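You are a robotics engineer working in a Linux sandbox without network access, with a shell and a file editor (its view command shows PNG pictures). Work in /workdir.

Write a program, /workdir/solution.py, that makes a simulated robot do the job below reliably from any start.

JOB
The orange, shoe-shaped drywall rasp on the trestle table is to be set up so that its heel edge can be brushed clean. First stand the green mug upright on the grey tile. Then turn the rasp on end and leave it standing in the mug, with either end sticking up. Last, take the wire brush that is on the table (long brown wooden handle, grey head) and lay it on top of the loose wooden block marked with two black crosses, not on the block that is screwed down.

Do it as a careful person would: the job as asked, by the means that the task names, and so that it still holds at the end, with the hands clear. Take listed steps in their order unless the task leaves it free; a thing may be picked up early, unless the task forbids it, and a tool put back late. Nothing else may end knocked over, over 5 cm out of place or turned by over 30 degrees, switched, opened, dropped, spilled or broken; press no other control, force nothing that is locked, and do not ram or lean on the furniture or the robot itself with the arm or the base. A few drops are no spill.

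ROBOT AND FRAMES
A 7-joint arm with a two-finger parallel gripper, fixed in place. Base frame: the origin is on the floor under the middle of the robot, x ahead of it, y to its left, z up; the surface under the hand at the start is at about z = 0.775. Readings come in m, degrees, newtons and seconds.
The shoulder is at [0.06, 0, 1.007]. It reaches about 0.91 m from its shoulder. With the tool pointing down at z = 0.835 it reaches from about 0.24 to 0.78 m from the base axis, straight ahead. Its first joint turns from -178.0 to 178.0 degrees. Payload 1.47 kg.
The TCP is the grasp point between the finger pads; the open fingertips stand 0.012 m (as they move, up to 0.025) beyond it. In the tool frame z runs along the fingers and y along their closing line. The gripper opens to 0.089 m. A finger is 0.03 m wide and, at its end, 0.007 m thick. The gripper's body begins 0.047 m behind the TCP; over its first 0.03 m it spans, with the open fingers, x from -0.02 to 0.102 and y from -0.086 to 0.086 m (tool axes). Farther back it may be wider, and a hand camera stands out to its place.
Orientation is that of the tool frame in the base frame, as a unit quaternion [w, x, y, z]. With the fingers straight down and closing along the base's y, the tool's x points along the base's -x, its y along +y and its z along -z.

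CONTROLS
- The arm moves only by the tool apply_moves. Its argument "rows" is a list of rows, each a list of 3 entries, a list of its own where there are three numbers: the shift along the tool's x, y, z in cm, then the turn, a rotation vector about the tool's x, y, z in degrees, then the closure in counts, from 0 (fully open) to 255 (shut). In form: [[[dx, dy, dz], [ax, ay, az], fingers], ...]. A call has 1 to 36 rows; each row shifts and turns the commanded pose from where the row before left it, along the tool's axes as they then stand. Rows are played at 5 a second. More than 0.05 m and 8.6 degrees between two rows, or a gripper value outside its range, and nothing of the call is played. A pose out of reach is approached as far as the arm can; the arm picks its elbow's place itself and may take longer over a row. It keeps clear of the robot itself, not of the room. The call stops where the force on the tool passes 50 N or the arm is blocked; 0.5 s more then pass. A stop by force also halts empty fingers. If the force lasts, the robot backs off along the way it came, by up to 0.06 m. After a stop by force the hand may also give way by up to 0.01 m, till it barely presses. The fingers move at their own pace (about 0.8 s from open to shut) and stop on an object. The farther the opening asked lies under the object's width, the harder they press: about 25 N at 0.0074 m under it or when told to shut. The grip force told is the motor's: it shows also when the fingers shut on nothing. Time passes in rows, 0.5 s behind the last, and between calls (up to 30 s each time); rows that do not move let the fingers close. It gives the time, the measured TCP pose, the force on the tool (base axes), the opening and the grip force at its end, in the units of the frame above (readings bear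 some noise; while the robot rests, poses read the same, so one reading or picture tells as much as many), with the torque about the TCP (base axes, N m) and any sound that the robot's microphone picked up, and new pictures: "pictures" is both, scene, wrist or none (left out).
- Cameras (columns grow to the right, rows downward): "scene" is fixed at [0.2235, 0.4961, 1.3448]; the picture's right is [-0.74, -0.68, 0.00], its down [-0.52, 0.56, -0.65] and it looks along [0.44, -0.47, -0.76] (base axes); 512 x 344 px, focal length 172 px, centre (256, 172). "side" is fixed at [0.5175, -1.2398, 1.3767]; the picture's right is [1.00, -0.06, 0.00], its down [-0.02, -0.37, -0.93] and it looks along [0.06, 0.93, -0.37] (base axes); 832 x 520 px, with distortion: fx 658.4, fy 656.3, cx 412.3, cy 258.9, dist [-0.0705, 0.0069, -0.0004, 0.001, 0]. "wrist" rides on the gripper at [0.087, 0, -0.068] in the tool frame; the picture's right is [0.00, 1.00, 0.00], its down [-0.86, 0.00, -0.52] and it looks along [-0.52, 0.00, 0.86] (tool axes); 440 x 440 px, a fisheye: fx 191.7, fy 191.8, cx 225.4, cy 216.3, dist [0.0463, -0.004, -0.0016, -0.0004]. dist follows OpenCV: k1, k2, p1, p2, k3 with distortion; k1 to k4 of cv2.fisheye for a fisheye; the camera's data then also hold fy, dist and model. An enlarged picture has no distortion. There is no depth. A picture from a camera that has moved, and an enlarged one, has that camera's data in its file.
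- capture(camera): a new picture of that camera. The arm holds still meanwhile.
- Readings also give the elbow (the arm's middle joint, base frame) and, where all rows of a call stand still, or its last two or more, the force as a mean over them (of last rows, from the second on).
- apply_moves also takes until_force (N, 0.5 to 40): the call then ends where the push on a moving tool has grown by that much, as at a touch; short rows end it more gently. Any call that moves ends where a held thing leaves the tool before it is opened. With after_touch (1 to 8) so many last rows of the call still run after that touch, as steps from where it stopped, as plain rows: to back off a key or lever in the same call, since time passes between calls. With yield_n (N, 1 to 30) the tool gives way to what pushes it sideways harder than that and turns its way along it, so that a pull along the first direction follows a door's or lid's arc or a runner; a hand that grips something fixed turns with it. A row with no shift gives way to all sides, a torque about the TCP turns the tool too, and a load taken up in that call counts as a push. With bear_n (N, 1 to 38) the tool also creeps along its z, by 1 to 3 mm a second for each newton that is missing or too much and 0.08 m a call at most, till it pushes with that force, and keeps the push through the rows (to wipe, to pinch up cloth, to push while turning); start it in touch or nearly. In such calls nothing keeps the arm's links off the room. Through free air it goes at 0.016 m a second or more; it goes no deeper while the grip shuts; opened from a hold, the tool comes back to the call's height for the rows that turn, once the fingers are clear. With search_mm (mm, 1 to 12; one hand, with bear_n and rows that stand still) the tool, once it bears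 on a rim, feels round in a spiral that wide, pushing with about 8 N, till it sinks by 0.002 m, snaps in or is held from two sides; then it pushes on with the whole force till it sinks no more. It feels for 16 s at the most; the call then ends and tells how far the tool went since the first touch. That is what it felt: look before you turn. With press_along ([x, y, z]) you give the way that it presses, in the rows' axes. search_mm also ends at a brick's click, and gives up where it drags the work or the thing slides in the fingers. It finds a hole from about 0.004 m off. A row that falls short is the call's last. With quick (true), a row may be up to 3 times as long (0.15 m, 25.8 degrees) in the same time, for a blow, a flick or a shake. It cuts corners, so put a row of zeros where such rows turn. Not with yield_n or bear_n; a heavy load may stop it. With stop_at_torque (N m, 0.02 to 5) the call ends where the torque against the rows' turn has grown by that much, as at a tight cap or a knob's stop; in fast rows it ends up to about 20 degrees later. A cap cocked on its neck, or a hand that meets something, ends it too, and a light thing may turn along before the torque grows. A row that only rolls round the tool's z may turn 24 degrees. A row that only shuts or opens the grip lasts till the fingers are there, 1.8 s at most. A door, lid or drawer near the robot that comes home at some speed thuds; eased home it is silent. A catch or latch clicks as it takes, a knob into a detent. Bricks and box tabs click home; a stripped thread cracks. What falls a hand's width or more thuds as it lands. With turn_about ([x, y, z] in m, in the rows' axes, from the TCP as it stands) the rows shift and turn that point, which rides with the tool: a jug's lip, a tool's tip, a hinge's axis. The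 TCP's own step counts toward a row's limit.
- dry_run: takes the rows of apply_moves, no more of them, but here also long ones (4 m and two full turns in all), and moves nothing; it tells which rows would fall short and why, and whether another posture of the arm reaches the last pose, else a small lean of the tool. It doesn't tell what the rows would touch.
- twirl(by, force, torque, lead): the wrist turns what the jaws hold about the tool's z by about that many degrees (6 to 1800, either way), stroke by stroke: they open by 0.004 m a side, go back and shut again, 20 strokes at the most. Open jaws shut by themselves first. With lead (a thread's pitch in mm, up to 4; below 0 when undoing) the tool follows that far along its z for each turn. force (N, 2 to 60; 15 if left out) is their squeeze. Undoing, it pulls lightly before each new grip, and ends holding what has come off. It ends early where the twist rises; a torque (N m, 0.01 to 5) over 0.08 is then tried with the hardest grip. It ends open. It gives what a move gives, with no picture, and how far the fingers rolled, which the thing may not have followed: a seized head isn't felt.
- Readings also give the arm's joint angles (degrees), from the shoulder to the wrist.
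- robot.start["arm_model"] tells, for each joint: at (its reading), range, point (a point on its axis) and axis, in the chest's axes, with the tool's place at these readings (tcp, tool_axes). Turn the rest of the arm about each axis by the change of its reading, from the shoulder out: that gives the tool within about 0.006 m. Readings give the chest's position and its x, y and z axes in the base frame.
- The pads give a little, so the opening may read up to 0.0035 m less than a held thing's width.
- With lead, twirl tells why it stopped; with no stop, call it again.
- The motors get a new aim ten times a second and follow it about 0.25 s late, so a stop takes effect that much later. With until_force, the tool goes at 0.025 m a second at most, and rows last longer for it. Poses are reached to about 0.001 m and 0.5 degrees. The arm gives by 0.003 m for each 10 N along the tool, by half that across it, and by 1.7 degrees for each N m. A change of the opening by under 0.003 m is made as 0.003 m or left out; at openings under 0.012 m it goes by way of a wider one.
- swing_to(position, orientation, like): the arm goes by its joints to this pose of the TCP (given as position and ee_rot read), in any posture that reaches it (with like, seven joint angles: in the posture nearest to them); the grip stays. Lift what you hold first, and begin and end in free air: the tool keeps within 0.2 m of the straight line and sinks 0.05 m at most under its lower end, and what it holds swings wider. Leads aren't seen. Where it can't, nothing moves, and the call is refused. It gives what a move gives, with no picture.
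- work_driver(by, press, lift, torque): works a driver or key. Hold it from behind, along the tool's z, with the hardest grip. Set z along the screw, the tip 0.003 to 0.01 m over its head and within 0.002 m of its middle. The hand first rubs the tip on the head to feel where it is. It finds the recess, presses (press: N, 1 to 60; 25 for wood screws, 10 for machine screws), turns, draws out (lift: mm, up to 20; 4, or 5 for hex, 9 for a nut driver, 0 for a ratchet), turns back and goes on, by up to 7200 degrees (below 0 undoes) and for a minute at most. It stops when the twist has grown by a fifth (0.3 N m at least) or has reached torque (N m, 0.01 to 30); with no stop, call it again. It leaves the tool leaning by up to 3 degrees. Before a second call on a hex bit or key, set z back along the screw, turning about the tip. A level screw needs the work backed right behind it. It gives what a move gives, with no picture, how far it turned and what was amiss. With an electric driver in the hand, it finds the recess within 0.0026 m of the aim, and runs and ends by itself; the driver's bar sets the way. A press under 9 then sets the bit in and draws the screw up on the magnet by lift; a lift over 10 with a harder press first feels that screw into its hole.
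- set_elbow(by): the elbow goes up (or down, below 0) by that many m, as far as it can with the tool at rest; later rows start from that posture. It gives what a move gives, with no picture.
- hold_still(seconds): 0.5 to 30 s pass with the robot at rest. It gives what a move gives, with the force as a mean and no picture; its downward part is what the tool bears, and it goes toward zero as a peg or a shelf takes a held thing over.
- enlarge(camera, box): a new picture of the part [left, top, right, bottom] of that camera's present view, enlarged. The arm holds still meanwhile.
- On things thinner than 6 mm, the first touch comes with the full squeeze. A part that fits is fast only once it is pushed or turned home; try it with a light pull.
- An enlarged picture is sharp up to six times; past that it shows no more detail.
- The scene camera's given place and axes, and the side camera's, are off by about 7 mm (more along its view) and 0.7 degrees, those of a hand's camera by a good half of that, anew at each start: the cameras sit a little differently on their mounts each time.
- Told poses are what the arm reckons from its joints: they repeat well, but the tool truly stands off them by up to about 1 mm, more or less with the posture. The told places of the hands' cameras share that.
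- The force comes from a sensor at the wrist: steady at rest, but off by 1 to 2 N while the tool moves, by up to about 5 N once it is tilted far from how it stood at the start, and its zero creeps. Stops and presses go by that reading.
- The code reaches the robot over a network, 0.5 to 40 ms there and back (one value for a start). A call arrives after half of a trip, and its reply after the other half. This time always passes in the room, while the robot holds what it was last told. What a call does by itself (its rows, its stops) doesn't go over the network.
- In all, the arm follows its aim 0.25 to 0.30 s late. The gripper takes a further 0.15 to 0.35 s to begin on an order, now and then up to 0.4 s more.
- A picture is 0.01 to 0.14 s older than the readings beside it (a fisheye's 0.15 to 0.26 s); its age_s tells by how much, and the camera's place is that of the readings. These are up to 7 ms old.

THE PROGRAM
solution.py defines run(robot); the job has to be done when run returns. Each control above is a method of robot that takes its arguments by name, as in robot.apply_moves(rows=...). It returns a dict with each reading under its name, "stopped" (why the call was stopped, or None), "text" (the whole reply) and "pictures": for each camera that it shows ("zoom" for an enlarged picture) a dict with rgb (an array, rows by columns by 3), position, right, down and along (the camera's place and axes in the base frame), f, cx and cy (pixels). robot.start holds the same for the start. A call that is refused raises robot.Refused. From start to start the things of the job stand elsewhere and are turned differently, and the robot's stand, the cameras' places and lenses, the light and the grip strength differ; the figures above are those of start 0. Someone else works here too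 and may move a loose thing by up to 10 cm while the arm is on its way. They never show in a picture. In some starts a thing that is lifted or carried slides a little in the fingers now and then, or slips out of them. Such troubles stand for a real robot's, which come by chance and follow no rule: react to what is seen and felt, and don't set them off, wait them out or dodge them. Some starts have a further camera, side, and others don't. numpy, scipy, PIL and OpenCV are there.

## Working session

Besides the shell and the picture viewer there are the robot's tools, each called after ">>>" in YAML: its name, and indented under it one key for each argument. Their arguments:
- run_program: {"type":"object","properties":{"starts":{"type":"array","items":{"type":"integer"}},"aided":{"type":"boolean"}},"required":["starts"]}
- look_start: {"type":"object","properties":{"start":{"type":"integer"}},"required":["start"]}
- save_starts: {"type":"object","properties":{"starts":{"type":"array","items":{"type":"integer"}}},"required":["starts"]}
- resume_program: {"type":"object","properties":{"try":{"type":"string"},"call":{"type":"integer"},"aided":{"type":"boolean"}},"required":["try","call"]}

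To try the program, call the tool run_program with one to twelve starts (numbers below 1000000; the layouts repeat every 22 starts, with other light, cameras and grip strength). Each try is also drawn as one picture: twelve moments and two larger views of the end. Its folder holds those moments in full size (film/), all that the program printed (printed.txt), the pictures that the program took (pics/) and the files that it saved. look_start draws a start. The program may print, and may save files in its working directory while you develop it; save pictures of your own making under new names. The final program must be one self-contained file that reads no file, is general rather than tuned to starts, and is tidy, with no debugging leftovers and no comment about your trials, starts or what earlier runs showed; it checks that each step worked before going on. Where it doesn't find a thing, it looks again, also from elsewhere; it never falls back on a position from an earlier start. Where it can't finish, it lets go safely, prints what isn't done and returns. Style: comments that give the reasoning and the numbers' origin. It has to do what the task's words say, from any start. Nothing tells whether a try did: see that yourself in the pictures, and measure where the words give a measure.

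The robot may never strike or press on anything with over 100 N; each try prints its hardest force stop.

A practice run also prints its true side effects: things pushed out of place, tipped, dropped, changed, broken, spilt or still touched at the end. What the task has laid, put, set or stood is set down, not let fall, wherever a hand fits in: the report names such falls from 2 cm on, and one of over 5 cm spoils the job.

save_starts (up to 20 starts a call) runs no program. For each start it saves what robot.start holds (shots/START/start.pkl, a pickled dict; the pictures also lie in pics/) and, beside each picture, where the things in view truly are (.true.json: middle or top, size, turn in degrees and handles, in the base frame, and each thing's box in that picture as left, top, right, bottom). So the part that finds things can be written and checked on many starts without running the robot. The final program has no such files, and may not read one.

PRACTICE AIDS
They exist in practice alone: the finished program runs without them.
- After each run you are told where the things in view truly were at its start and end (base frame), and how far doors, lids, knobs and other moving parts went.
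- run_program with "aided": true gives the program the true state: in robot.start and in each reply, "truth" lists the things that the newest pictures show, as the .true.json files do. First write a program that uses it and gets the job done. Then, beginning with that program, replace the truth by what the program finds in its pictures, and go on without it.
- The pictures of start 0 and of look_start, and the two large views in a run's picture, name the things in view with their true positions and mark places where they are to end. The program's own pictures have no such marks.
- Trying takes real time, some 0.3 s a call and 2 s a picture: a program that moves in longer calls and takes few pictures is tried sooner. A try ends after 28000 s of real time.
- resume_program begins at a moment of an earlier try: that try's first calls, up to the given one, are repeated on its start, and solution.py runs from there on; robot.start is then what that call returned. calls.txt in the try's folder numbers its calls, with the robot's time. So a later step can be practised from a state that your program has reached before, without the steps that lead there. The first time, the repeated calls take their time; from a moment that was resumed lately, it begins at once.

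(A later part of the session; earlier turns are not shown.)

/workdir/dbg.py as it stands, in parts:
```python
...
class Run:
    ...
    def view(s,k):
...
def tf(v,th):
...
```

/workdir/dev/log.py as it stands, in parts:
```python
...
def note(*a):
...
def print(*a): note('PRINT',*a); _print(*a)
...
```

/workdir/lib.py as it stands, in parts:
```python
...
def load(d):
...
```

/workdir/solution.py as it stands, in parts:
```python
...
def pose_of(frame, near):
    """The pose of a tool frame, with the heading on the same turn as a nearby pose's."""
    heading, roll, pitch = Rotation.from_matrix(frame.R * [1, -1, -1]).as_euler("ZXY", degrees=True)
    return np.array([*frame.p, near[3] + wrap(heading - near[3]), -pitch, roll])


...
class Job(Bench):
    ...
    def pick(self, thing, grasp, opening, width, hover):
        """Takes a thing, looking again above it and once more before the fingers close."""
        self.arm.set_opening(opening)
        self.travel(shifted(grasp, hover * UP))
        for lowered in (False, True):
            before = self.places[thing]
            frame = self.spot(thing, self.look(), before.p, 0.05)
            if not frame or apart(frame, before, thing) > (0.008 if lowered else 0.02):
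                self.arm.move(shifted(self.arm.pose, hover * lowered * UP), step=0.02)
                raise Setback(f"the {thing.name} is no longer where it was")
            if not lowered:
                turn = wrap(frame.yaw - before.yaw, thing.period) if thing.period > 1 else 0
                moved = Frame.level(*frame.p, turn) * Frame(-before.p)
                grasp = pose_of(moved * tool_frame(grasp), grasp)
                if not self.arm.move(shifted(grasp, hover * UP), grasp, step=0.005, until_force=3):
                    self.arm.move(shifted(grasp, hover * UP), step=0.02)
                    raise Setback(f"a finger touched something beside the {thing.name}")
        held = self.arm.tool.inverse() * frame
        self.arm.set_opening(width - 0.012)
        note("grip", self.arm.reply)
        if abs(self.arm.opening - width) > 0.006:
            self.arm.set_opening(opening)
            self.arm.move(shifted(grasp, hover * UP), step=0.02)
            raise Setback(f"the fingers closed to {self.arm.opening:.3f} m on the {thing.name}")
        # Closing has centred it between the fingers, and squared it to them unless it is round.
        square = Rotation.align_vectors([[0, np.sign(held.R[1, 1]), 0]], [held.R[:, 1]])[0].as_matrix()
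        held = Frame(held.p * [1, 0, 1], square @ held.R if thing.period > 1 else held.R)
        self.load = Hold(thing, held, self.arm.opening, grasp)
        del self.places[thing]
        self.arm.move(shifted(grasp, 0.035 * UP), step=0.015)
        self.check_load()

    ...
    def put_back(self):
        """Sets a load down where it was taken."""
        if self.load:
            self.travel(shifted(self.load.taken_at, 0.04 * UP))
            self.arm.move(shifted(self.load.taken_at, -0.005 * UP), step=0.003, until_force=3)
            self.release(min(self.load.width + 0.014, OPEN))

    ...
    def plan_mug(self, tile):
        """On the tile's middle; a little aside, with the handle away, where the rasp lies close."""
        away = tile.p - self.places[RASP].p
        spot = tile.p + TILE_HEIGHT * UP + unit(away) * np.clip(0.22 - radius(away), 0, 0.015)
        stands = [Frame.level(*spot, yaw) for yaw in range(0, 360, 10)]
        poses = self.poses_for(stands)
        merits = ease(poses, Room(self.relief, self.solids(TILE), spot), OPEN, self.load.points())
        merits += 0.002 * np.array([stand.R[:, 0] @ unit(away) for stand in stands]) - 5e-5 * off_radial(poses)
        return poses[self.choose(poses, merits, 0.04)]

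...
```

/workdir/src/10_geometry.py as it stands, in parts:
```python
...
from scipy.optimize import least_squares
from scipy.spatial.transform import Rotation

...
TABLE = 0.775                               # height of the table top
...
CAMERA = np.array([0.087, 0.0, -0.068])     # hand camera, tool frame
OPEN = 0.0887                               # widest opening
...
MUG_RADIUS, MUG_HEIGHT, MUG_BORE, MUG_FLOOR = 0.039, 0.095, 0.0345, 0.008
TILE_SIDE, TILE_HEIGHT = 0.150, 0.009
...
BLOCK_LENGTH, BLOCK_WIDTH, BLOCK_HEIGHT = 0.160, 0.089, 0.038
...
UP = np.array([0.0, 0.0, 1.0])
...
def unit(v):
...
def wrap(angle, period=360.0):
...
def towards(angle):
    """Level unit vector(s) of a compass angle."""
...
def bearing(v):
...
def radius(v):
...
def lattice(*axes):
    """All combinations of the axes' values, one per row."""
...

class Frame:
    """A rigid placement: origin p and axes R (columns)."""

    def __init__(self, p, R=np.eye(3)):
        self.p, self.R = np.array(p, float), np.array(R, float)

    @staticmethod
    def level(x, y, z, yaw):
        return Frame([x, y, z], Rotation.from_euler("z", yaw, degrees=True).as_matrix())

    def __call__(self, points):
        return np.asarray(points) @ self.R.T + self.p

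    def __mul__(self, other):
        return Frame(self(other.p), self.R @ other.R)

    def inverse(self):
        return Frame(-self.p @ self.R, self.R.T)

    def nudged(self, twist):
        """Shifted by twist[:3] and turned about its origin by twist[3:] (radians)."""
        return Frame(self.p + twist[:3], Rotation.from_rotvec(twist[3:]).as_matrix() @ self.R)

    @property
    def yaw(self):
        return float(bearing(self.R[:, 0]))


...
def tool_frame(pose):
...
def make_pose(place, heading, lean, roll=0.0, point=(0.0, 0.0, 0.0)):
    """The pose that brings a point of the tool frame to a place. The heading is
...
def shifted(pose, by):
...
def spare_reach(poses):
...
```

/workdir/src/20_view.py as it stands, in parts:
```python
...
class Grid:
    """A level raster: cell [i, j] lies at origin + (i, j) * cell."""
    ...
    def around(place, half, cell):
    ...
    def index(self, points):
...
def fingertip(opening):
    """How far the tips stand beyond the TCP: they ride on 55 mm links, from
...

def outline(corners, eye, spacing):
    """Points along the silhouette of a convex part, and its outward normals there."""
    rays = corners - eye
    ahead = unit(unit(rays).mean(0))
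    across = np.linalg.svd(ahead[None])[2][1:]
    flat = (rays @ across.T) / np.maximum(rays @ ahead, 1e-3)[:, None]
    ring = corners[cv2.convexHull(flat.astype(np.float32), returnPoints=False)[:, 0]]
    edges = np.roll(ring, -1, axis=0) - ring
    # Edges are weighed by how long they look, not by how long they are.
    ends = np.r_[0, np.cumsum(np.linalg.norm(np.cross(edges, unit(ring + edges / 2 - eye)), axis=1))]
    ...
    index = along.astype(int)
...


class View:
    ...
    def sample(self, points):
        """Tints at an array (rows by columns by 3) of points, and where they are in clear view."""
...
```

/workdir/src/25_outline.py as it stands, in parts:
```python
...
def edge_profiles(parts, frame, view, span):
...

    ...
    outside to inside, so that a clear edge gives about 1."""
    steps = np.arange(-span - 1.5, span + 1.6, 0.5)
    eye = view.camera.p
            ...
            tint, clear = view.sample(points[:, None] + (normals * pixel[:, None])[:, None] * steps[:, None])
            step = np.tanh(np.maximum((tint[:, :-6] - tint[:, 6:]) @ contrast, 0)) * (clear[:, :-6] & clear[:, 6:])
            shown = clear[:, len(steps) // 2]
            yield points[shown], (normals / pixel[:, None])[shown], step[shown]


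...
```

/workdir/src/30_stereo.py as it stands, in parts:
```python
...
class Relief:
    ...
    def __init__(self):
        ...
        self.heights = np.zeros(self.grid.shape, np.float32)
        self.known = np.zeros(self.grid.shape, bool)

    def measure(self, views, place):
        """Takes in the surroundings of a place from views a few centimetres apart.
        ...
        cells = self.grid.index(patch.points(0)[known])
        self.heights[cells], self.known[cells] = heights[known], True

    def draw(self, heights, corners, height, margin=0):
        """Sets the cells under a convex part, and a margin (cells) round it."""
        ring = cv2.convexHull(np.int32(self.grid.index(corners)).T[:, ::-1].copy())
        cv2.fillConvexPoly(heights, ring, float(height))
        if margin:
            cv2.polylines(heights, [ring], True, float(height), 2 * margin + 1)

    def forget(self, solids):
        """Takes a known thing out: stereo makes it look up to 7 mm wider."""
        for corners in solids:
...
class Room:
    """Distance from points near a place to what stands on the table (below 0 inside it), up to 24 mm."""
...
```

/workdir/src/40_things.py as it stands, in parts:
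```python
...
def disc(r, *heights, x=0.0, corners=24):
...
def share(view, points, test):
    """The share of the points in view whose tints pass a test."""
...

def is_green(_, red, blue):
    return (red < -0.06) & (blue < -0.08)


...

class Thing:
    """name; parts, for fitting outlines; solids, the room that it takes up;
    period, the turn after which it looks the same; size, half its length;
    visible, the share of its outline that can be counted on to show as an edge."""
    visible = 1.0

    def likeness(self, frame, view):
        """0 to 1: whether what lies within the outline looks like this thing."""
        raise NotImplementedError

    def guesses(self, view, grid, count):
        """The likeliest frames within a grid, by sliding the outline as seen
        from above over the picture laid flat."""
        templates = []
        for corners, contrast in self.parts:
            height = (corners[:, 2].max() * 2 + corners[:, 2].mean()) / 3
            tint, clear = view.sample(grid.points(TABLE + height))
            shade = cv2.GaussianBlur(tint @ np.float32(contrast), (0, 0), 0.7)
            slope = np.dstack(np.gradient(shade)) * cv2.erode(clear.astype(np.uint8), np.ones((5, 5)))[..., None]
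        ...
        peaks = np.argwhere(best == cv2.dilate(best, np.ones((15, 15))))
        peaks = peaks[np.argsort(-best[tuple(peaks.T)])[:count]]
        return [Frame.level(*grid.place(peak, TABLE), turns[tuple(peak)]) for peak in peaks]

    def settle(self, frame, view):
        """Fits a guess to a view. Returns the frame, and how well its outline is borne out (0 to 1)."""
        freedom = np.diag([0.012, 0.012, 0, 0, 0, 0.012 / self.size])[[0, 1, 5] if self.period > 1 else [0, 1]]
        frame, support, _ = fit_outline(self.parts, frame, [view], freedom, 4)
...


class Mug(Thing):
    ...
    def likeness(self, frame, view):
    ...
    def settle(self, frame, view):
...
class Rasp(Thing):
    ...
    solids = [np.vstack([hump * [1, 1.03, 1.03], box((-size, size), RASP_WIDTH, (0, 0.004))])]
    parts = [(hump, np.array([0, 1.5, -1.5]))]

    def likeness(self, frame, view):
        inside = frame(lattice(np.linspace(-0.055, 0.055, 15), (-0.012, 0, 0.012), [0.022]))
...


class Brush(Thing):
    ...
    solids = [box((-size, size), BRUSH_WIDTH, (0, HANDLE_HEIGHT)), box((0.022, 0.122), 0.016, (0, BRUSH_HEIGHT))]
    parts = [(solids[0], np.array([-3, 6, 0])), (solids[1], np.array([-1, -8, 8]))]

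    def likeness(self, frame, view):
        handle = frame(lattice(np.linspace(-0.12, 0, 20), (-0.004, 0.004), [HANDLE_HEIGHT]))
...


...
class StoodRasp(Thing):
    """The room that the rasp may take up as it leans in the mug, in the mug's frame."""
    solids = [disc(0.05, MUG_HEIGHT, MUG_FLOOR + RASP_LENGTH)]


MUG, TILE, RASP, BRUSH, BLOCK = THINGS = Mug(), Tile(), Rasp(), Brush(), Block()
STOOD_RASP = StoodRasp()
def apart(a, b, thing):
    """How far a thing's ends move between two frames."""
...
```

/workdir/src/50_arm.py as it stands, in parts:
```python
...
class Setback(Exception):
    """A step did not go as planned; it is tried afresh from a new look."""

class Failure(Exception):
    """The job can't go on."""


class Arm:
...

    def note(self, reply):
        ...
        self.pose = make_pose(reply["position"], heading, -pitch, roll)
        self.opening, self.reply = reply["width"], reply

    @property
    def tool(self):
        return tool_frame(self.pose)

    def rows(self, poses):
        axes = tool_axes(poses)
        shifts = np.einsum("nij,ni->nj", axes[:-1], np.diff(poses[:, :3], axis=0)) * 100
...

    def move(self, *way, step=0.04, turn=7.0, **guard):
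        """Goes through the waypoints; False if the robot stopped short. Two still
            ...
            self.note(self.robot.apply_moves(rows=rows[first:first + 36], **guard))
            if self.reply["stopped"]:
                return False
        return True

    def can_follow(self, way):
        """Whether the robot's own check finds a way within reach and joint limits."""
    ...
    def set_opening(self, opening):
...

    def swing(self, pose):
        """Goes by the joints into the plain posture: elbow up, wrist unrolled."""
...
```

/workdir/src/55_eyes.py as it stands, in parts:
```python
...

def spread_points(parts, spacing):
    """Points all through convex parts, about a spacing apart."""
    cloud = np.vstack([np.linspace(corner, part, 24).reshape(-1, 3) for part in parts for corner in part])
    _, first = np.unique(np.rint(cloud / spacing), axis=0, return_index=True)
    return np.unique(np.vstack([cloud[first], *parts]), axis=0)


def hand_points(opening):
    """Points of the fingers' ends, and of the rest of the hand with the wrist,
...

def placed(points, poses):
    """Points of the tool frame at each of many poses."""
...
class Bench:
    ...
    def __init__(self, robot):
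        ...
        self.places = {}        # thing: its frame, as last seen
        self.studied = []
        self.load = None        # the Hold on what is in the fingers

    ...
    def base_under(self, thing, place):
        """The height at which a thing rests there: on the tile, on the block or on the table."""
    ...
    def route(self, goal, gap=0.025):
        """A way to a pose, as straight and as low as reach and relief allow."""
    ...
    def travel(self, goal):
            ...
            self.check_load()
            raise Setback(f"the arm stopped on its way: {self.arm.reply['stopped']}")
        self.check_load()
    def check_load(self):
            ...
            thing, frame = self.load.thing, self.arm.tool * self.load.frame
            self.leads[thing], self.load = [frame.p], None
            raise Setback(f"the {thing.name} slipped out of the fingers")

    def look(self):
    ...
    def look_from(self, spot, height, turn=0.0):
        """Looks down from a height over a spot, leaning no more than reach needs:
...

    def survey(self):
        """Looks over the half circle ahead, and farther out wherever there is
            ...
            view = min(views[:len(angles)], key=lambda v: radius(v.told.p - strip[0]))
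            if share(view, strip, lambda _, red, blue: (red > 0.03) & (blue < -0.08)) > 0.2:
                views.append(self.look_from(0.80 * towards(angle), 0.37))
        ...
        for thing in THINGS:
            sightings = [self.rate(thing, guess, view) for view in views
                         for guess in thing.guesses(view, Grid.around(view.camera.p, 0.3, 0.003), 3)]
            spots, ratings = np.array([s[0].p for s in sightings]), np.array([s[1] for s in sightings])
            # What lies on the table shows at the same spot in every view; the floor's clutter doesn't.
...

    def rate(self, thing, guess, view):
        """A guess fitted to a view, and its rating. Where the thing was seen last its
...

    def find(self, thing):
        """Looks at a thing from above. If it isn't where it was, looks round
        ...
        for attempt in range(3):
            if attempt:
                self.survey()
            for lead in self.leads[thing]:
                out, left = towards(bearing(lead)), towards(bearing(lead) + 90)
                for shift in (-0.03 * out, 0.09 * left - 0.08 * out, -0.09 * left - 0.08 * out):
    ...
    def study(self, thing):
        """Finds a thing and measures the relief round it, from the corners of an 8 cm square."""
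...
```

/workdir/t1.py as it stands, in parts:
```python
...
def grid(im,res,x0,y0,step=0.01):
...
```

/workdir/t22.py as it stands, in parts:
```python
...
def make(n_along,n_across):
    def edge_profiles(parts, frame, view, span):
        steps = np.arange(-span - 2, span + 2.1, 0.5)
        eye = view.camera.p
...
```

View /workdir/v/b.png

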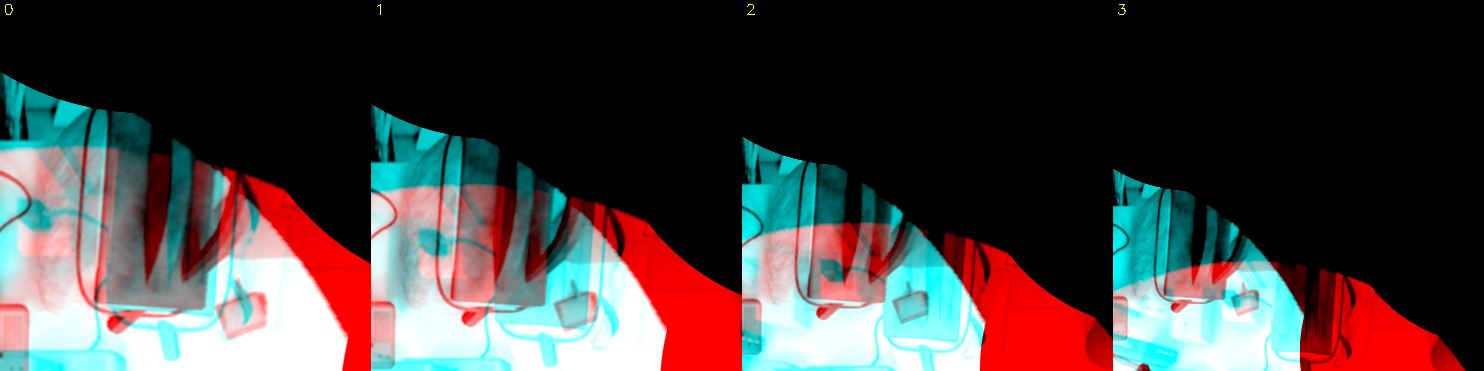

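```bash
cd /workdir && python3 - <<'E'
def sub(p,pairs):
    s=open(p).read()
    for a,b in pairs:
        if isinstance(a,tuple):
            i=s.index(a[0]); j=s.index(a[1],i) if a[1] else len(s); s=s[:i]+b+s[j:]
        else:
            assert s.count(a)==1,(p,a,s.count(a)); s=s.replace(a,b)
    open(p,'w').write(s)
open('sub.py','w').write('''def sub(p,pairs):
    s=open(p).read()
    for a,b in pairs:
        if isinstance(a,tuple):
            i=s.index(a[0]); j=s.index(a[1],i) if a[1] else len(s); s=s[:i]+b+s[j:]
        else:
            assert s.count(a)==1,(p,a,s.count(a)); s=s.replace(a,b)
    open(p,'w').write(s)
''')
sub('src/10_geometry.py',[("from scipy.spatial.transform","from scipy.spatial import ConvexHull\nfrom scipy.spatial.transform"),
("class Frame:",'''def spread_points(parts, spacing):
    """Points all through convex parts, about a spacing apart."""
    cloud = np.vstack([np.linspace(corner, part, 24).reshape(-1, 3) for part in parts for corner in part])
    _, first = np.unique(np.rint(cloud / spacing), axis=0, return_index=True)
    return np.unique(np.vstack([cloud[first], *parts]), axis=0)


class Frame:''')])
sub('src/20_view.py',[("def outline(",'''def is_table(_, red, blue):
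    return (red > 0.03) & (blue < -0.08)


def is_green(_, red, blue):
    return (red < -0.06) & (blue < -0.08)


def is_orange(_, red, blue):
    return (red > 0.4) & (blue < -0.3)


def outline(''')])
sub('src/25_outline.py',[("np.arange(-span - 1.5, span + 1.6, 0.5)","np.arange(-span - 2, span + 2.1, 0.5)"),
("            step = np.tanh(np.maximum((tint[:, :-6] - tint[:, 6:]) @ contrast, 0)) * (clear[:, :-6] & clear[:, 6:])\n",
'''            # The step is taken over 4 pixels, and averaged across and along the edge against the grain.
            shade = ndimage.uniform_filter1d(tint @ contrast, 3, axis=1)
            step = np.tanh(shade[:, :-8] - shade[:, 8:]) * (clear[:, :-8] & clear[:, 8:])
            step = ndimage.uniform_filter1d(step, 5 if len(points) > 12 else 1, axis=0, mode="wrap").clip(0)
''')])
sub('src/30_stereo.py',[("        self.known = np.zeros(self.grid.shape, bool)\n","        self.known = np.zeros(self.grid.shape, bool)\n        self.bare = np.zeros(self.grid.shape, bool)     # where the table top itself shows\n"),
('''        self.heights[cells], self.known[cells] = heights[known], True
''','''        self.heights[cells], self.known[cells] = heights[known], True
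        wooden = sum(clear & is_table(*np.moveaxis(tint, -1, 0))
                     for tint, clear in (view.sample(patch.points(TABLE)) for view in views))
        bare = ndimage.binary_opening((met[..., 0] >= 3) & (wooden >= 3), iterations=2)
        self.bare[self.grid.index(patch.points(0)[bare])] = True

    def past_edge(self, points):
        """How far points lie beyond the edge of the table, which is convex."""
        sides = ConvexHull(np.argwhere(self.bare) * self.grid.cell + self.grid.origin).equations
        return np.max(points[..., :2] @ sides[:, :2].T + sides[:, 2], axis=-1)
''')])
sub('src/40_things.py',[
(("def is_green","    def likeness"),'''class Thing:
    """name; parts, for fitting outlines; solids, the room that it takes up;
    period, the turn after which it looks the same; size, half its length;
    visible, the share of its outline that can be counted on to show as an edge;
    tumbles, roll and pitch of the other ways in which it can lie after a fall."""
    visible, tumbles = 1.0, ()

    def __init__(self):
        self.cloud = spread_points(self.solids, 0.008)
        turns = Rotation.from_euler("xy", [(0, 0), *self.tumbles], degrees=True).as_matrix()
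        self.rests = [Frame(-(self.cloud @ turn[2]).min() * UP, turn) for turn in turns]

    def lying(self, frame, height):
        """The nearest frame in which it lies on a level surface at that height."""
        rest = max(self.rests, key=lambda rest: rest.R[2] @ frame.R[2])
        return Frame.level(*frame.p[:2], height, frame.yaw) * rest

'''),
("    def guesses(self, view, grid, count):","    def guesses(self, view, grid, rest):"),
("The likeliest frames within a grid","The three likeliest frames within a grid"),
('''        for corners, contrast in self.parts:
            height =''','''        for corners, contrast in self.parts:
            corners = rest(corners)
            height ='''),
("[:count]]","[:3]]"),
("turns[tuple(peak)]) for peak","turns[tuple(peak)]) * rest for peak"),
('''    def settle(self, frame, view):
        """Fits a guess to a view. Returns''','''    def settle(self, frame, view, leeway=0.012):
        """Fits a guess to a view. Returns'''),
("np.diag([0.012, 0.012, 0, 0, 0, 0.012 / self.size])","np.diag([leeway, leeway, 0, 0, 0, leeway / self.size])"),
('''    def settle(self, frame, view):
        frame, support = super().settle(frame, view)''','''    def settle(self, frame, view, leeway=0.012):
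        frame, support = super().settle(frame, view, leeway)'''),
('''    parts = [(hump, np.array([0, 1.5, -1.5]))]
''','''    parts = [(hump, np.array([0, 1.5, -1.5]))]
    tumbles = (93, 0), (-93, 0), (180, 0)
'''),
('''np.array([-1, -8, 8]))]
''','''np.array([-1, -8, 8]))]
    tumbles = (95, 0), (-95, 0), (180, -5)
'''),
('''    solids = [disc(0.05, MUG_HEIGHT''','''    name = "rasp"
    solids = [disc(0.05, MUG_HEIGHT'''),
])
sub('src/50_arm.py',[
("        self.opening, self.reply = reply[\"width\"], reply\n","        self.opening, self.reply = reply[\"width\"], reply\n"),
('''            if self.reply["stopped"]:
                return False
        return True
''','''            if self.reply["stopped"]:
                return False
        if np.linalg.norm(self.pose[:3] - way[-1][:3]) > 0.003: note("SHORT", self.pose - way[-1], self.reply)
        return np.linalg.norm(self.pose[:3] - way[-1][:3]) < 0.006
'''),
('''    def swing(self, pose):''','''    @property
    def twisted(self):
        """Whether the first joint has wandered off, as it can when the upper arm passes the vertical."""
        return abs(self.reply["joint angles"][0] - bearing(self.pose)) > 50

    def swing(self, pose):''')])
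sub('src/55_eyes.py',[
(("def spread_points","def hand_points"),""),
("        self.studied = []\n","        self.studied = []       # places round which the relief has been measured\n        self.fallen = set()     # things that may lie otherwise than at first\n"),
("self.arm.reply['stopped']}\")","self.arm.reply['stopped'] or 'out of reach'}\")"),
('''            self.leads[thing], self.load = [frame.p], None
''','''            self.leads[thing], self.load = [frame.p], None
            self.fallen.add(thing)
'''),
("lambda _, red, blue: (red > 0.03) & (blue < -0.08))","is_table)"),
(("            sightings = [self.rate(thing, guess, view) for view","            spots, ratings"),
'''            if thing in self.places:
                continue
            sightings = [self.rate(thing, guess, view) for view in views
                         for guess in self.guesses(thing, view, view.camera.p, 0.3)]
'''),
(("    def rate(self","    def find"),'''    def guesses(self, thing, view, place, within):
        rests = thing.rests if thing in self.fallen else thing.rests[:1]
        return [guess for rest in rests for guess in thing.guesses(view, Grid.around(place, within, 0.003), rest)]

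    def rate(self, thing, guess, view):
        """A guess fitted to a view, and its rating (0 to 1)."""
        frame, support = thing.settle(thing.lying(guess, self.base_under(thing, guess.p)), view)
        return frame, support * thing.likeness(frame, view)

    def spot(self, thing, view, near, within=0.14):
        """Finds a thing near a place in one view and notes it; None if it isn't to be seen."""
        last = self.places.get(thing)
        guesses = [guess for guess in self.guesses(thing, view, near, within + 0.01 + thing.size)
                   if radius(guess.p - near) < within and not (last and apart(guess, last, thing) < 0.01)]
        sightings = [self.rate(thing, guess, view) for guess in guesses + [last] * bool(last)]
        frame, rating = max(sightings, key=lambda sighting: sighting[1], default=(None, 0))
        note("spot", thing, frame, rating)
        if rating < self.FOUND:
            # From close by, gloss, shade and the hand can spoil a thing's looks. Where it was
            # seen last, its outline is proof enough: what has moved off leaves under 0.4.
            frame, support = thing.settle(last, view, 0.004) if last else (None, 0)
            if last: note("spot", thing, frame, support, "outline")
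            if support < 0.55:
                return None
        self.places[thing], self.leads[thing] = frame, [frame.p]
        self.relief.forget(frame(solid) for solid in thing.solids)
        return frame

'''),
('''            if attempt:
                self.survey()
''','''            if attempt:
                self.places.pop(thing, None)
                self.survey()
'''),
('''    def survey(self):''','''    def straighten_arm(self):
        """Takes the plain posture, high over the table."""
        out = bearing(self.arm.pose)
        pose = make_pose(0.47 * towards(out) + (TABLE + 0.385) * UP, out, 14, point=CAMERA)
        if self.arm.pose[2] < pose[2] - 0.03:
            self.arm.move(*self.route(pose))
        self.arm.swing(pose)

    def survey(self):''')])
E
cat > src/60_job.py <<'E'


# ----------------------------------------------------------------- handling

TIGHT = 1.0     # taken off the merit of a pose at which a touch is to be feared


def pose_of(frame, near):
    """The pose of a tool frame, with the heading on the same turn as a nearby pose's."""
    heading, roll, pitch = Rotation.from_matrix(frame.R * [1, -1, -1]).as_euler("ZXY", degrees=True)
    return np.array([*frame.p, near[3] + wrap(heading - near[3]), -pitch, roll])


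def poses_for(frames, held):
    """The poses of the tool that bring a held thing into each of the frames."""
    tools = [frame * held.inverse() for frame in frames]
    return np.array([pose_of(tool, [0, 0, 0, bearing(tool.p)]) for tool in tools])


def off_radial(poses):
    return np.abs(poses[:, 3] - bearing(poses))


def ease(poses, room, opening, load=None):
    """The merit of each pose: the room that it leaves to the neighbours and to the
    edge of reach (also 6 cm higher up). More than 15 mm and 30 mm counts no further."""
    fingers, rest = hand_points(opening)
    gap = np.minimum(room(placed(fingers, poses)).min(1), room(placed(rest, poses)).min(1) - 0.006)
    if load is not None:
        gap = np.minimum(gap, room(placed(load, poses)).min(1) - 0.003)
    reach = np.minimum(spare_reach(poses), spare_reach(shifted(poses, 0.06 * UP)))
    merits = np.minimum(gap, 0.015) + 0.3 * np.minimum(reach, 0.03) - TIGHT * (gap < 0.001)
    return np.where(reach > 0.003, merits, -np.inf)


def grasp_across(thing, frame, along, way, lean, lift):
    """The pose that has the pads on a lying thing at a place along it, heading up (way 1) or down
    (-1) its length, with their lowest corner a lift over its underside; and the width there."""
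    level = Frame.level(*frame.p, frame.yaw)
    cloud = level.inverse()(frame(thing.cloud))
    part = cloud[np.abs(cloud[:, 0] - along) < 0.016]
    low, high = part.min(0), part.max(0)
    place = level([along, (low[1] + high[1]) / 2, low[2] + lift])
    pose = make_pose(place, frame.yaw + 90 - 90 * way, lean, point=(0, 0, 0.010))
    pose[2] += place[2] - tool_frame(pose)([-0.015, 0, fingertip(high[1] - low[1])])[2]
    return pose, high[1] - low[1]


class Hold:
    """A thing in the fingers: its frame in the tool's, the opening on it, and the pose that took it."""

    def __init__(self, thing, frame, width, taken_at):
        self.thing, self.frame, self.width, self.taken_at = thing, frame, width, taken_at

    def points(self):
        return self.frame(self.thing.cloud)

    def centre(self):
        """Closing squares a thing to the pads, unless it is round, and centres it between them."""
        if self.thing is MUG:
            self.frame.p[1] = 0
            return
        across = self.frame.R[:, np.abs(self.frame.R[1]).argmax()]
        square = Rotation.align_vectors([[0, np.sign(across[1]), 0]], [across])[0]
        self.frame = Frame([0, 0, 0], square.as_matrix()) * self.frame
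        points = self.points()
        gripped = points[np.abs((points - [0, 0, 0.010]) @ self.frame.R[:, 0]) < 0.016, 1]
        self.frame.p[1] -= (gripped.min() + gripped.max()) / 2


class Handler(Bench):
    """Picks things up and sets them down."""

    def __init__(self, robot):
        super().__init__(robot)
        self.balked = []        # poses on the way down to which the hand touched something

    def choose(self, poses, merits, hover, least=-3 * TIGHT):
        """The index of the best pose that the arm can get to from above."""
        for pose in self.balked:
            gaps = np.abs(poses - pose)
            merits = merits - TIGHT * ((gaps[:, :3].sum(1) < 0.015) & (gaps[:, 3:].sum(1) < 12))
        for _ in range(20):
            best = merits.argmax()
            if merits[best] < least:
                break
            note("choose", poses[best], merits[best])
            if self.arm.can_follow(self.route(shifted(poses[best], hover * UP)) + [poses[best]]):
                return best
            merits = np.where(np.abs(poses[:, 3:] - poses[best, 3:]).sum(1) < 1, -np.inf, merits)
        raise NoRoom("no pose with room for the hand is within reach")

    def rise(self, height):
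        self.arm.move(shifted(self.arm.pose, height * UP), step=0.015)

    def pick(self, thing, grasp, width, opening):
        """Takes a thing, looking again 6 cm above it and once more before the fingers close."""
        self.arm.set_opening(opening)
        self.travel(shifted(grasp, 0.06 * UP))
        before = self.places[thing]
        frame = self.spot(thing, self.look(), before.p, 0.05)
        if not frame or apart(frame, before, thing) > 0.02:
            raise Setback(f"the {thing.name} is no longer where it was")
        turn = wrap(frame.yaw - before.yaw, thing.period) if thing.period > 1 else 0
        grasp = pose_of(Frame.level(*frame.p, turn) * Frame(-before.p) * tool_frame(grasp), grasp)
        try:
            if not self.arm.move(shifted(grasp, 0.06 * UP), grasp, step=0.005, until_force=3):
                self.balked.append(grasp)
                raise Setback(f"a finger touched something beside the {thing.name}")
            close_by = self.spot(thing, self.look(), frame.p, 0.03)
            if not close_by or apart(close_by, frame, thing) > 0.015:
                raise Setback(f"the {thing.name} is not between the fingers")
            held = self.arm.tool.inverse() * frame
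            self.arm.set_opening(width - 0.012)     # over 7.4 mm under the width: the full 25 N
            note("grip", width, self.arm.reply)
            if abs(self.arm.opening - width) > 0.007:
                self.balked.append(grasp)
                raise Setback(f"the fingers closed to {self.arm.opening:.3f} m on the {thing.name}")
        except Setback:
            self.arm.set_opening(opening)
            self.rise(0.06)
            raise
        self.load = Hold(thing, held, self.arm.opening, grasp)
        self.load.centre()
        del self.places[thing]
        self.rise(0.035)
        self.check_load()

    def aim(self, target, plan, hover):
        """Brings the load over the pose that a plan gives for the target, and sees that this is still there."""
        vouched = False
        for _ in range(4):
            aimed_at = self.places[target]
            pose = plan(aimed_at)
            self.travel(shifted(pose, hover * UP))
            frame = self.spot(target, self.look(), aimed_at.p)
            if apart(frame, aimed_at, target) < 0.012 if frame else vouched:
                self.places[target] = aimed_at      # the look from above was the more exact one
                return pose
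            # It has moved, or the load hides it: a look from above tells which.
            vouched = apart(self.study(target), aimed_at, target) < 0.012
        raise Setback(f"the {target.name} does not stay put")

    def set_down(self, pose, opening):
        """Lowers the load till it bears, and lets go if that is at about the height of the pose."""
        above = self.arm.pose[2] - pose[2]
        touched = not (self.arm.move(shifted(pose, above * UP), shifted(pose, 0.008 * UP), step=0.005, until_force=3)
                       and self.arm.move(shifted(pose, -0.020 * UP), step=0.002, until_force=3))
        self.check_load()
        note("touch", touched, self.arm.pose - pose, self.arm.reply)
        if not touched or self.arm.pose[2] - pose[2] > 0.02:
            self.balked.append(pose)
            self.arm.move(shifted(pose, above * UP), step=0.015)
            raise Setback(f"the {self.load.thing.name} did not come to bear at the right height")
        self.release(opening)

    def release(self, opening):
        thing, frame = self.load.thing, self.arm.tool * self.load.frame
        self.places[thing] = thing.lying(frame, self.base_under(thing, frame.p))
        self.leads[thing], self.load = [frame.p], None
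        self.arm.set_opening(min(opening, OPEN))
        self.arm.move(shifted(self.arm.pose, 0.06 * unit(UP - self.arm.tool.R[:, 2])), step=0.015)

    def put_back(self):
        """Sets a load down where it was taken."""
        if self.load:
            self.travel(shifted(self.load.taken_at, 0.04 * UP))
            self.arm.move(shifted(self.load.taken_at, -0.010 * UP), step=0.003, until_force=3)
            self.check_load()
            self.release(self.load.width + 0.014)


# ---------------------------------------------------------------------- job

class Job(Handler):
    """The three steps, each with the test of whether it is done."""

    def known(self, thing):
        return self.places.get(thing) or self.study(thing)

    def inset(self, thing, support, point=(0, 0, 0)):
        """How far within the edges of a support a point of a thing was last seen."""
        if thing not in self.places or support not in self.places:
            return -np.inf
        local = self.places[support].inverse()(self.places[thing](point))
        return np.min(support.solids[0].max(0)[:2] - np.abs(local[:2]))

    # -- the mug

    def mug_stands(self):
        return self.inset(MUG, TILE) > MUG_RADIUS

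    def stand_mug(self):
        self.known(RASP)
        self.known(TILE)
        mug = self.study(MUG)
        if self.mug_stands():
            return
        # Across the top 35 mm of the body, clear of the handle; the lean keeps the camera over the rim.
        grasps = np.array([make_pose(mug.p + (MUG_HEIGHT - 0.020) * UP, bearing(mug.p) + turn, 15)
                           for turn in range(-80, 81, 10)])
        room = Room(self.relief, self.solids(MUG) + [mug(MUG.solids[1])], mug.p)
        merits = ease(grasps, room, OPEN) - 3e-5 * off_radial(grasps)
        self.pick(MUG, grasps[self.choose(grasps, merits, 0.06)], 2 * MUG_RADIUS, OPEN)
        self.set_down(self.aim(TILE, self.plan_mug, 0.04), OPEN)
        self.find(MUG)

    def plan_mug(self, tile):
        """On the tile's middle; a little aside, with the handle away, where the rasp lies close."""
        away = tile.p - self.known(RASP).p
        spot = tile.p + TILE_HEIGHT * UP + unit(away) * np.clip(0.22 - radius(away), 0, 0.015)
        stands = [Frame.level(*spot, yaw) for yaw in range(0, 360, 10)]
        poses = poses_for(stands, self.load.frame)
        merits = ease(poses, Room(self.relief, self.solids(TILE), spot), OPEN, self.load.points())
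        merits += 0.002 * np.array([stand.R[:, 0] @ unit(away) for stand in stands]) - 5e-5 * off_radial(poses)
        return poses[self.choose(poses, merits, 0.04)]

    # -- the rasp

    def rasp_stands(self):
        return STOOD_RASP in self.places

    def stand_rasp(self):
        self.study(RASP)
        try:
            # 53 mm of the rasp stay above the rim: the pads, 30 mm wide, have to fit on these.
            self.pick_rasp((0.046, 0.042, 0.051), -TIGHT / 2)
        except NoRoom:
            self.shift_rasp()
            return
        self.set_down(self.aim(MUG, self.plan_rasp, MUG_HEIGHT - MUG_FLOOR + 0.02), 0.07)
        del self.places[RASP]
        self.places[STOOD_RASP] = self.places[MUG]
        self.inspect_mug()

    def pick_rasp(self, setbacks, least):
        """Takes the rasp at one of these distances behind its middle, the first being the best.
        The pads stay 4 mm above the sole: it is wider than the hump, and they would swivel on its edge."""
        rasp = self.places[RASP]
        options = lattice((1, -1), setbacks, range(15, 50, 5), (0.012, 0.022))
        grasps, widths = map(np.array, zip(*[grasp_across(RASP, rasp, -way * back, way, lean, 0.008)
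                                             for way, back, lean, _ in options]))
        _, back, lean, slack = options.T
        room, merits = Room(self.relief, self.solids(RASP), rasp.p), np.zeros(len(options))
        for spare in set(slack):
            merits[slack == spare] = ease(grasps[slack == spare], room, widths.max() + spare) + 0.1 * spare
        merits -= 1e-4 * np.abs(lean - 32) + 0.1 * np.abs(back - setbacks[0]) + 2e-5 * off_radial(grasps)
        best = self.choose(grasps, merits, 0.06, least)
        self.pick(RASP, grasps[best], widths[best], widths[best] + slack[best])

    def shift_rasp(self):
        """Where the fingers can't get at an end, moves the rasp to the nearest open stretch of table."""
        rasp = self.places[RASP]
        self.pick_rasp((0, -0.03, -0.015, 0.015, 0.03), -3 * TIGHT)
        shifts = lattice(*[np.arange(-0.16, 0.161, 0.02)] * 2, (-20, 20, 160, 200))
        spots = rasp.p[:2] + shifts[:, :2]
        beds = [RASP.lying(Frame.level(*spot, 0, bearing(spot) + turn - rasp.yaw) * Frame([0, 0, 0], rasp.R), TABLE)
                for spot, turn in zip(spots, shifts[:, 2])]
        poses = poses_for(beds, self.load.frame)
        # The berth leaves room for the open fingers beside both ends.
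        berth = lattice(np.linspace(-0.08, 0.08, 17), np.linspace(-0.04, 0.04, 9), [0])
        berths = np.array([Frame.level(*bed.p[:2], TABLE, bed.yaw)(berth) for bed in beds])
        free = self.relief.known[self.relief.grid.index(berths)].all(1) & (self.relief.past_edge(berths).max(1) < -0.02)
        poses, berths, shifts = (array[free & (off_radial(poses) < 90)] for array in (poses, berths, shifts))
        if not len(poses):
            raise NoRoom("no open stretch of table for the rasp")
        room = Room(self.relief, self.solids(), rasp.p)
        merits = ease(poses, room, 0.07, self.load.points()) + room(berths).min(1).clip(max=0.01) - 0.03 * radius(shifts)
        pose = poses[self.choose(poses, merits, 0.03)]
        self.travel(shifted(pose, 0.03 * UP))
        self.set_down(pose, 0.065)

    def plan_rasp(self, mug):
        """On end on the mug's floor, with the end that is away from the fingers down. The hand
        then lies nearly level; it comes from the side, where reach is least of a strain."""
        down = np.sign(self.load.frame.R[0, 0])
        on_end = Frame([0, 0, 0], [[0, 0, down], [0, 1, 0], [-down, 0, 0]]) * Frame([-down * RASP.size, 0, -0.021])
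        poses = poses_for([Frame.level(*mug.p + MUG_FLOOR * UP, yaw) * on_end for yaw in range(0, 360, 10)], self.load.frame)
        room = Room(self.relief, self.solids(MUG) + [mug(MUG.solids[1])], mug.p)
        merits = ease(poses, room, 0.07) - 1e-4 * np.abs(off_radial(poses) - 100)
        merits[spare_reach(shifted(poses, 0.11 * UP)) < 0.01] = -np.inf
        merits -= 2e-5 * np.abs(poses[:, 3] - self.arm.pose[3])
        return poses[self.choose(poses, merits, 0.11)]

    def inspect_mug(self):
        """The rasp is twice as long as the bore is wide: if it shows within the rim, it stands."""
        mug = self.find(MUG)
        mouth = mug(np.vstack([disc(r, MUG_HEIGHT) for r in (0.008, 0.016, 0.024, 0.032)]))
        orange = share(self.look_from(mug.p, 0.34), mouth, is_orange)
        note("orange", orange)
        if orange < 0.06:
            del self.places[STOOD_RASP]
            self.fallen.add(RASP)
            raise Setback("the rasp does not show in the mug")
        self.places[STOOD_RASP] = mug

    # -- the brush

    def brush_lies(self):
        return self.inset(BRUSH, BLOCK, (BRUSH_BALANCE, 0, 0)) > 0.008

    def lay_brush(self):
        block = self.study(BLOCK)
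        brush = self.study(BRUSH)
        if self.brush_lies():
            return
        # Near the balance point, with the pads' corner 3 mm over the table: the handle is only 12 mm thick.
        options = lattice((1, -1), np.arange(-0.045, 0.02, 0.015), (25, 32, 39, 46))
        grasps, widths = map(np.array, zip(*[grasp_across(BRUSH, brush, BRUSH_BALANCE + way * along, way, lean, 0.003)
                                             for way, along, lean in options]))
        merits = ease(grasps, Room(self.relief, self.solids(BRUSH), brush.p), 0.046)
        merits -= 5e-5 * off_radial(grasps) + 0.1 * np.abs(options[:, 1]) + 1e-4 * options[:, 2]
        # The grip has to suit the laying too, at the edge of reach.
        room, beds = Room(self.relief, self.solids(BLOCK), block.p), self.brush_beds(block, brush)
        for n in np.flatnonzero(merits > -np.inf):
            merits[n] += self.brush_layings(*beds, tool_frame(grasps[n]).inverse() * brush, room)[1].max()
        best = self.choose(grasps, merits, 0.06)
        self.pick(BRUSH, grasps[best], widths[best], 0.046)
        self.set_down(self.aim(BLOCK, self.plan_brush, 0.05), 0.042)
        self.find(BRUSH)

    def brush_beds(self, block, brush):
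        """Frames for the brush on the block, the same side up as it is, and their merits: its middle
        and its balance point well inside the top, its ends short of the wall behind the table."""
        rest = BRUSH.lying(Frame([0, 0, 0], Frame.level(0, 0, 0, -brush.yaw).R @ brush.R), 0)
        options = lattice(np.linspace(-0.048, 0.048, 9), (-0.02, 0, 0.02), range(0, 360, 10))
        beds = [Frame.level(x, y, BLOCK_HEIGHT, yaw) * rest for x, y, yaw in options]
        points = np.array([bed(np.outer([0, BRUSH_BALANCE, -BRUSH.size, BRUSH.size], [1, 0, 0])) for bed in beds])
        insets = np.min([BLOCK_LENGTH / 2, BLOCK_WIDTH / 2] - np.abs(points[:, :2, :2]), axis=(1, 2))
        merits = 0.3 * insets - 0.1 * radius(points[:, 0]) - self.relief.past_edge(block(points[:, 2:])).max(1).clip(0)
        return [block * bed for bed, inset in zip(beds, insets) if inset > 0.018], merits[insets > 0.018]

    def brush_layings(self, beds, merits, held, room):
        poses = poses_for(beds, held)
        near = (spare_reach(poses) > 0) & (off_radial(poses) < 100)
        merits = np.where(near, merits, -np.inf)
        if near.any():
            merits[near] += ease(poses[near], room, 0.042, held(BRUSH.cloud))
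        return poses, merits

    def plan_brush(self, block):
        beds = self.brush_beds(block, tool_frame(self.load.taken_at) * self.load.frame)
        poses, merits = self.brush_layings(*beds, self.load.frame, Room(self.relief, self.solids(BLOCK), block.p))
        return poses[self.choose(poses, merits, 0.05)]

    # -- the whole

    def left_to_do(self):
        steps = [(self.mug_stands, self.stand_mug, "stand the mug on the tile"),
                 (self.rasp_stands, self.stand_rasp, "stand the rasp in the mug"),
                 (self.brush_lies, self.lay_brush, "lay the brush on the marked block")]
        return [(step, words) for done, step, words in steps if not done()]

    def work(self):
        """Does the first step that isn't done, again and again; the last look is at the finished job."""
        for _ in range(14):
            try:
                self.put_back()
                if self.arm.twisted or not self.leads:
                    self.straighten_arm()
                if not self.leads:
                    self.survey()
                if self.left_to_do():
                    self.left_to_do()[0][0]()
                    continue
                self.inspect_mug()
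                if not self.left_to_do():
                    return
            except Setback as setback:
                print(f"Trying again: {setback}.")


BRUSH_BALANCE = 0.02


def run(robot):
    job = Job(robot)
    try:
        job.work()
    except (Failure, robot.Refused) as reason:
        print(f"Giving up: {reason}.")
    job.put_back()
    for _, words in job.left_to_do():
        print(f"Not done: {words}.")
E
python3 - <<'E'
from sub import sub
sub('/workdir/src/50_arm.py',[('class Failure(','''class NoRoom(Setback):
    """No pose will do."""


class Failure(''')])
E
python3 build.py dev/log.py; cat t16.py
```

```text
1434 lines
from lib import *
NAMES=dict(zip(THINGS,('mug','floor tile','drywall rasp','wire brush','marked block')))
for s in map(int,sys.argv[1:]):
    L=calload(s)
    for th,name in NAMES.items():
        good=[];bad=[];t=time.time()
        for e in L:
            if e['tag'] not in('inner','outer',name+' top'): continue
            v=e['view']; T=e['T'].get(name) or next(x['T'][name] for x in L if name in x['T']); F=tf(T,name)
            g=Grid.around(v.camera.p,0.3,0.003); b=0
            for G in th.guesses(v,g,3):
                G,r=th.settle(G,[v]); d=np.linalg.norm(G.p-F.p); dy=wrap(G.yaw-F.yaw,th.period)
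                if d<0.015 and abs(dy)<6: 
                    b=max(b,r)
                    if e['tag']==name+' top': top=(np.round(F.inverse()(G.p)[:2]*1000,1),round(dy,1))
                else: bad.append((round(r,2),round(d,2)))
            if radius(v.camera.p-F.p)<0.28: good.append(f"{b:.2f}@{radius(v.camera.p-F.p)*100:.0f}")
        print(s,name[-5:],' '.join(good),top,'| false',[(float(a),float(b)) for a,b in sorted(bad)[::-1][:3]],round(time.time()-t,1))
```

```bash
cd /workdir && cat > t27.py <<'E'
from dbg import *
res={}
for r in sys.argv[1:]:
    R=Run(r); n=next(k for k in range(9,40) if R.L[k]['pic']['position'][2]<1.1); T={}
    for e in R.L[:n]: T.update({t['name']:t for t in e['truth']})
    for k in range(n):
        v=R.view(k); v.T=T
        for th in THINGS:
            F=tf(v,th); b=0
            for G in th.guesses(v,Grid.around(v.camera.p,0.3,0.003),th.rests[0]):
                G,s=th.settle(G,v); q=s*th.likeness(G,v)
                if apart(G,F,th)<0.02: b=max(b,q)
                else: res.setdefault((th.name,'false'),[]).append((round(q,2),r[-2:],k,round(float(radius(G.p-F.p)),2)))
            if radius(v.camera.p-F.p)<0.2: res.setdefault((th.name,'true'),[]).append(round(b,2))
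for th in THINGS: print(th.name,'true',np.sort(res[th.name,'true'])[:8],'med',np.median(res[th.name,'true']),'false',[(float(a),*b) for a,*b in sorted(res[th.name,'false'])[::-1][:4]])
E
time python3 t27.py 009_start{0,1,2,3,4,5,6,7}
```

```text
mug true [0.83 0.85 0.86 0.93 0.98 1.   1.   1.  ] med 1.0 false [(0.82, 't0', 6, 0.07), (0.8, 't0', 11, 0.07), (0.77, 't3', 4, 0.07), (0.74, 't7', 10, 0.8)]
tile true [0.99 1.   1.   1.   1.   1.   1.   1.  ] med 1.0 false [(0.78, 't2', 1, 0.8), (0.67, 't7', 10, 0.73), (0.64, 't6', 1, 0.62), (0.62, 't7', 7, 0.85)]
rasp true [0.98 1.   1.   1.   1.   1.   1.   1.  ] med 1.0 false [(0.7, 't2', 9, 0.02), (0.16, 't3', 10, 0.07), (0.15, 't7', 15, 0.06), (0.14, 't7', 14, 0.06)]
brush true [0.82 0.87 0.87 0.87 0.88 0.88 0.88 0.9 ] med 0.9 false [(0.63, 't6', 0, 0.13), (0.58, 't5', 6, 0.66), (0.57, 't4', 4, 0.43), (0.55, 't7', 2, 0.29)]
marked block true [0.79 0.87 0.87 0.88 0.91 0.91 0.91 0.92] med 0.91 false [(0.36, 't0', 11, 0.58), (0.34, 't5', 11, 0.57), (0.33, 't4', 4, 0.49), (0.32, 't6', 11, 0.53)]
real	0m59.723s
user	1m4.080s
sys	0m0.671s
```

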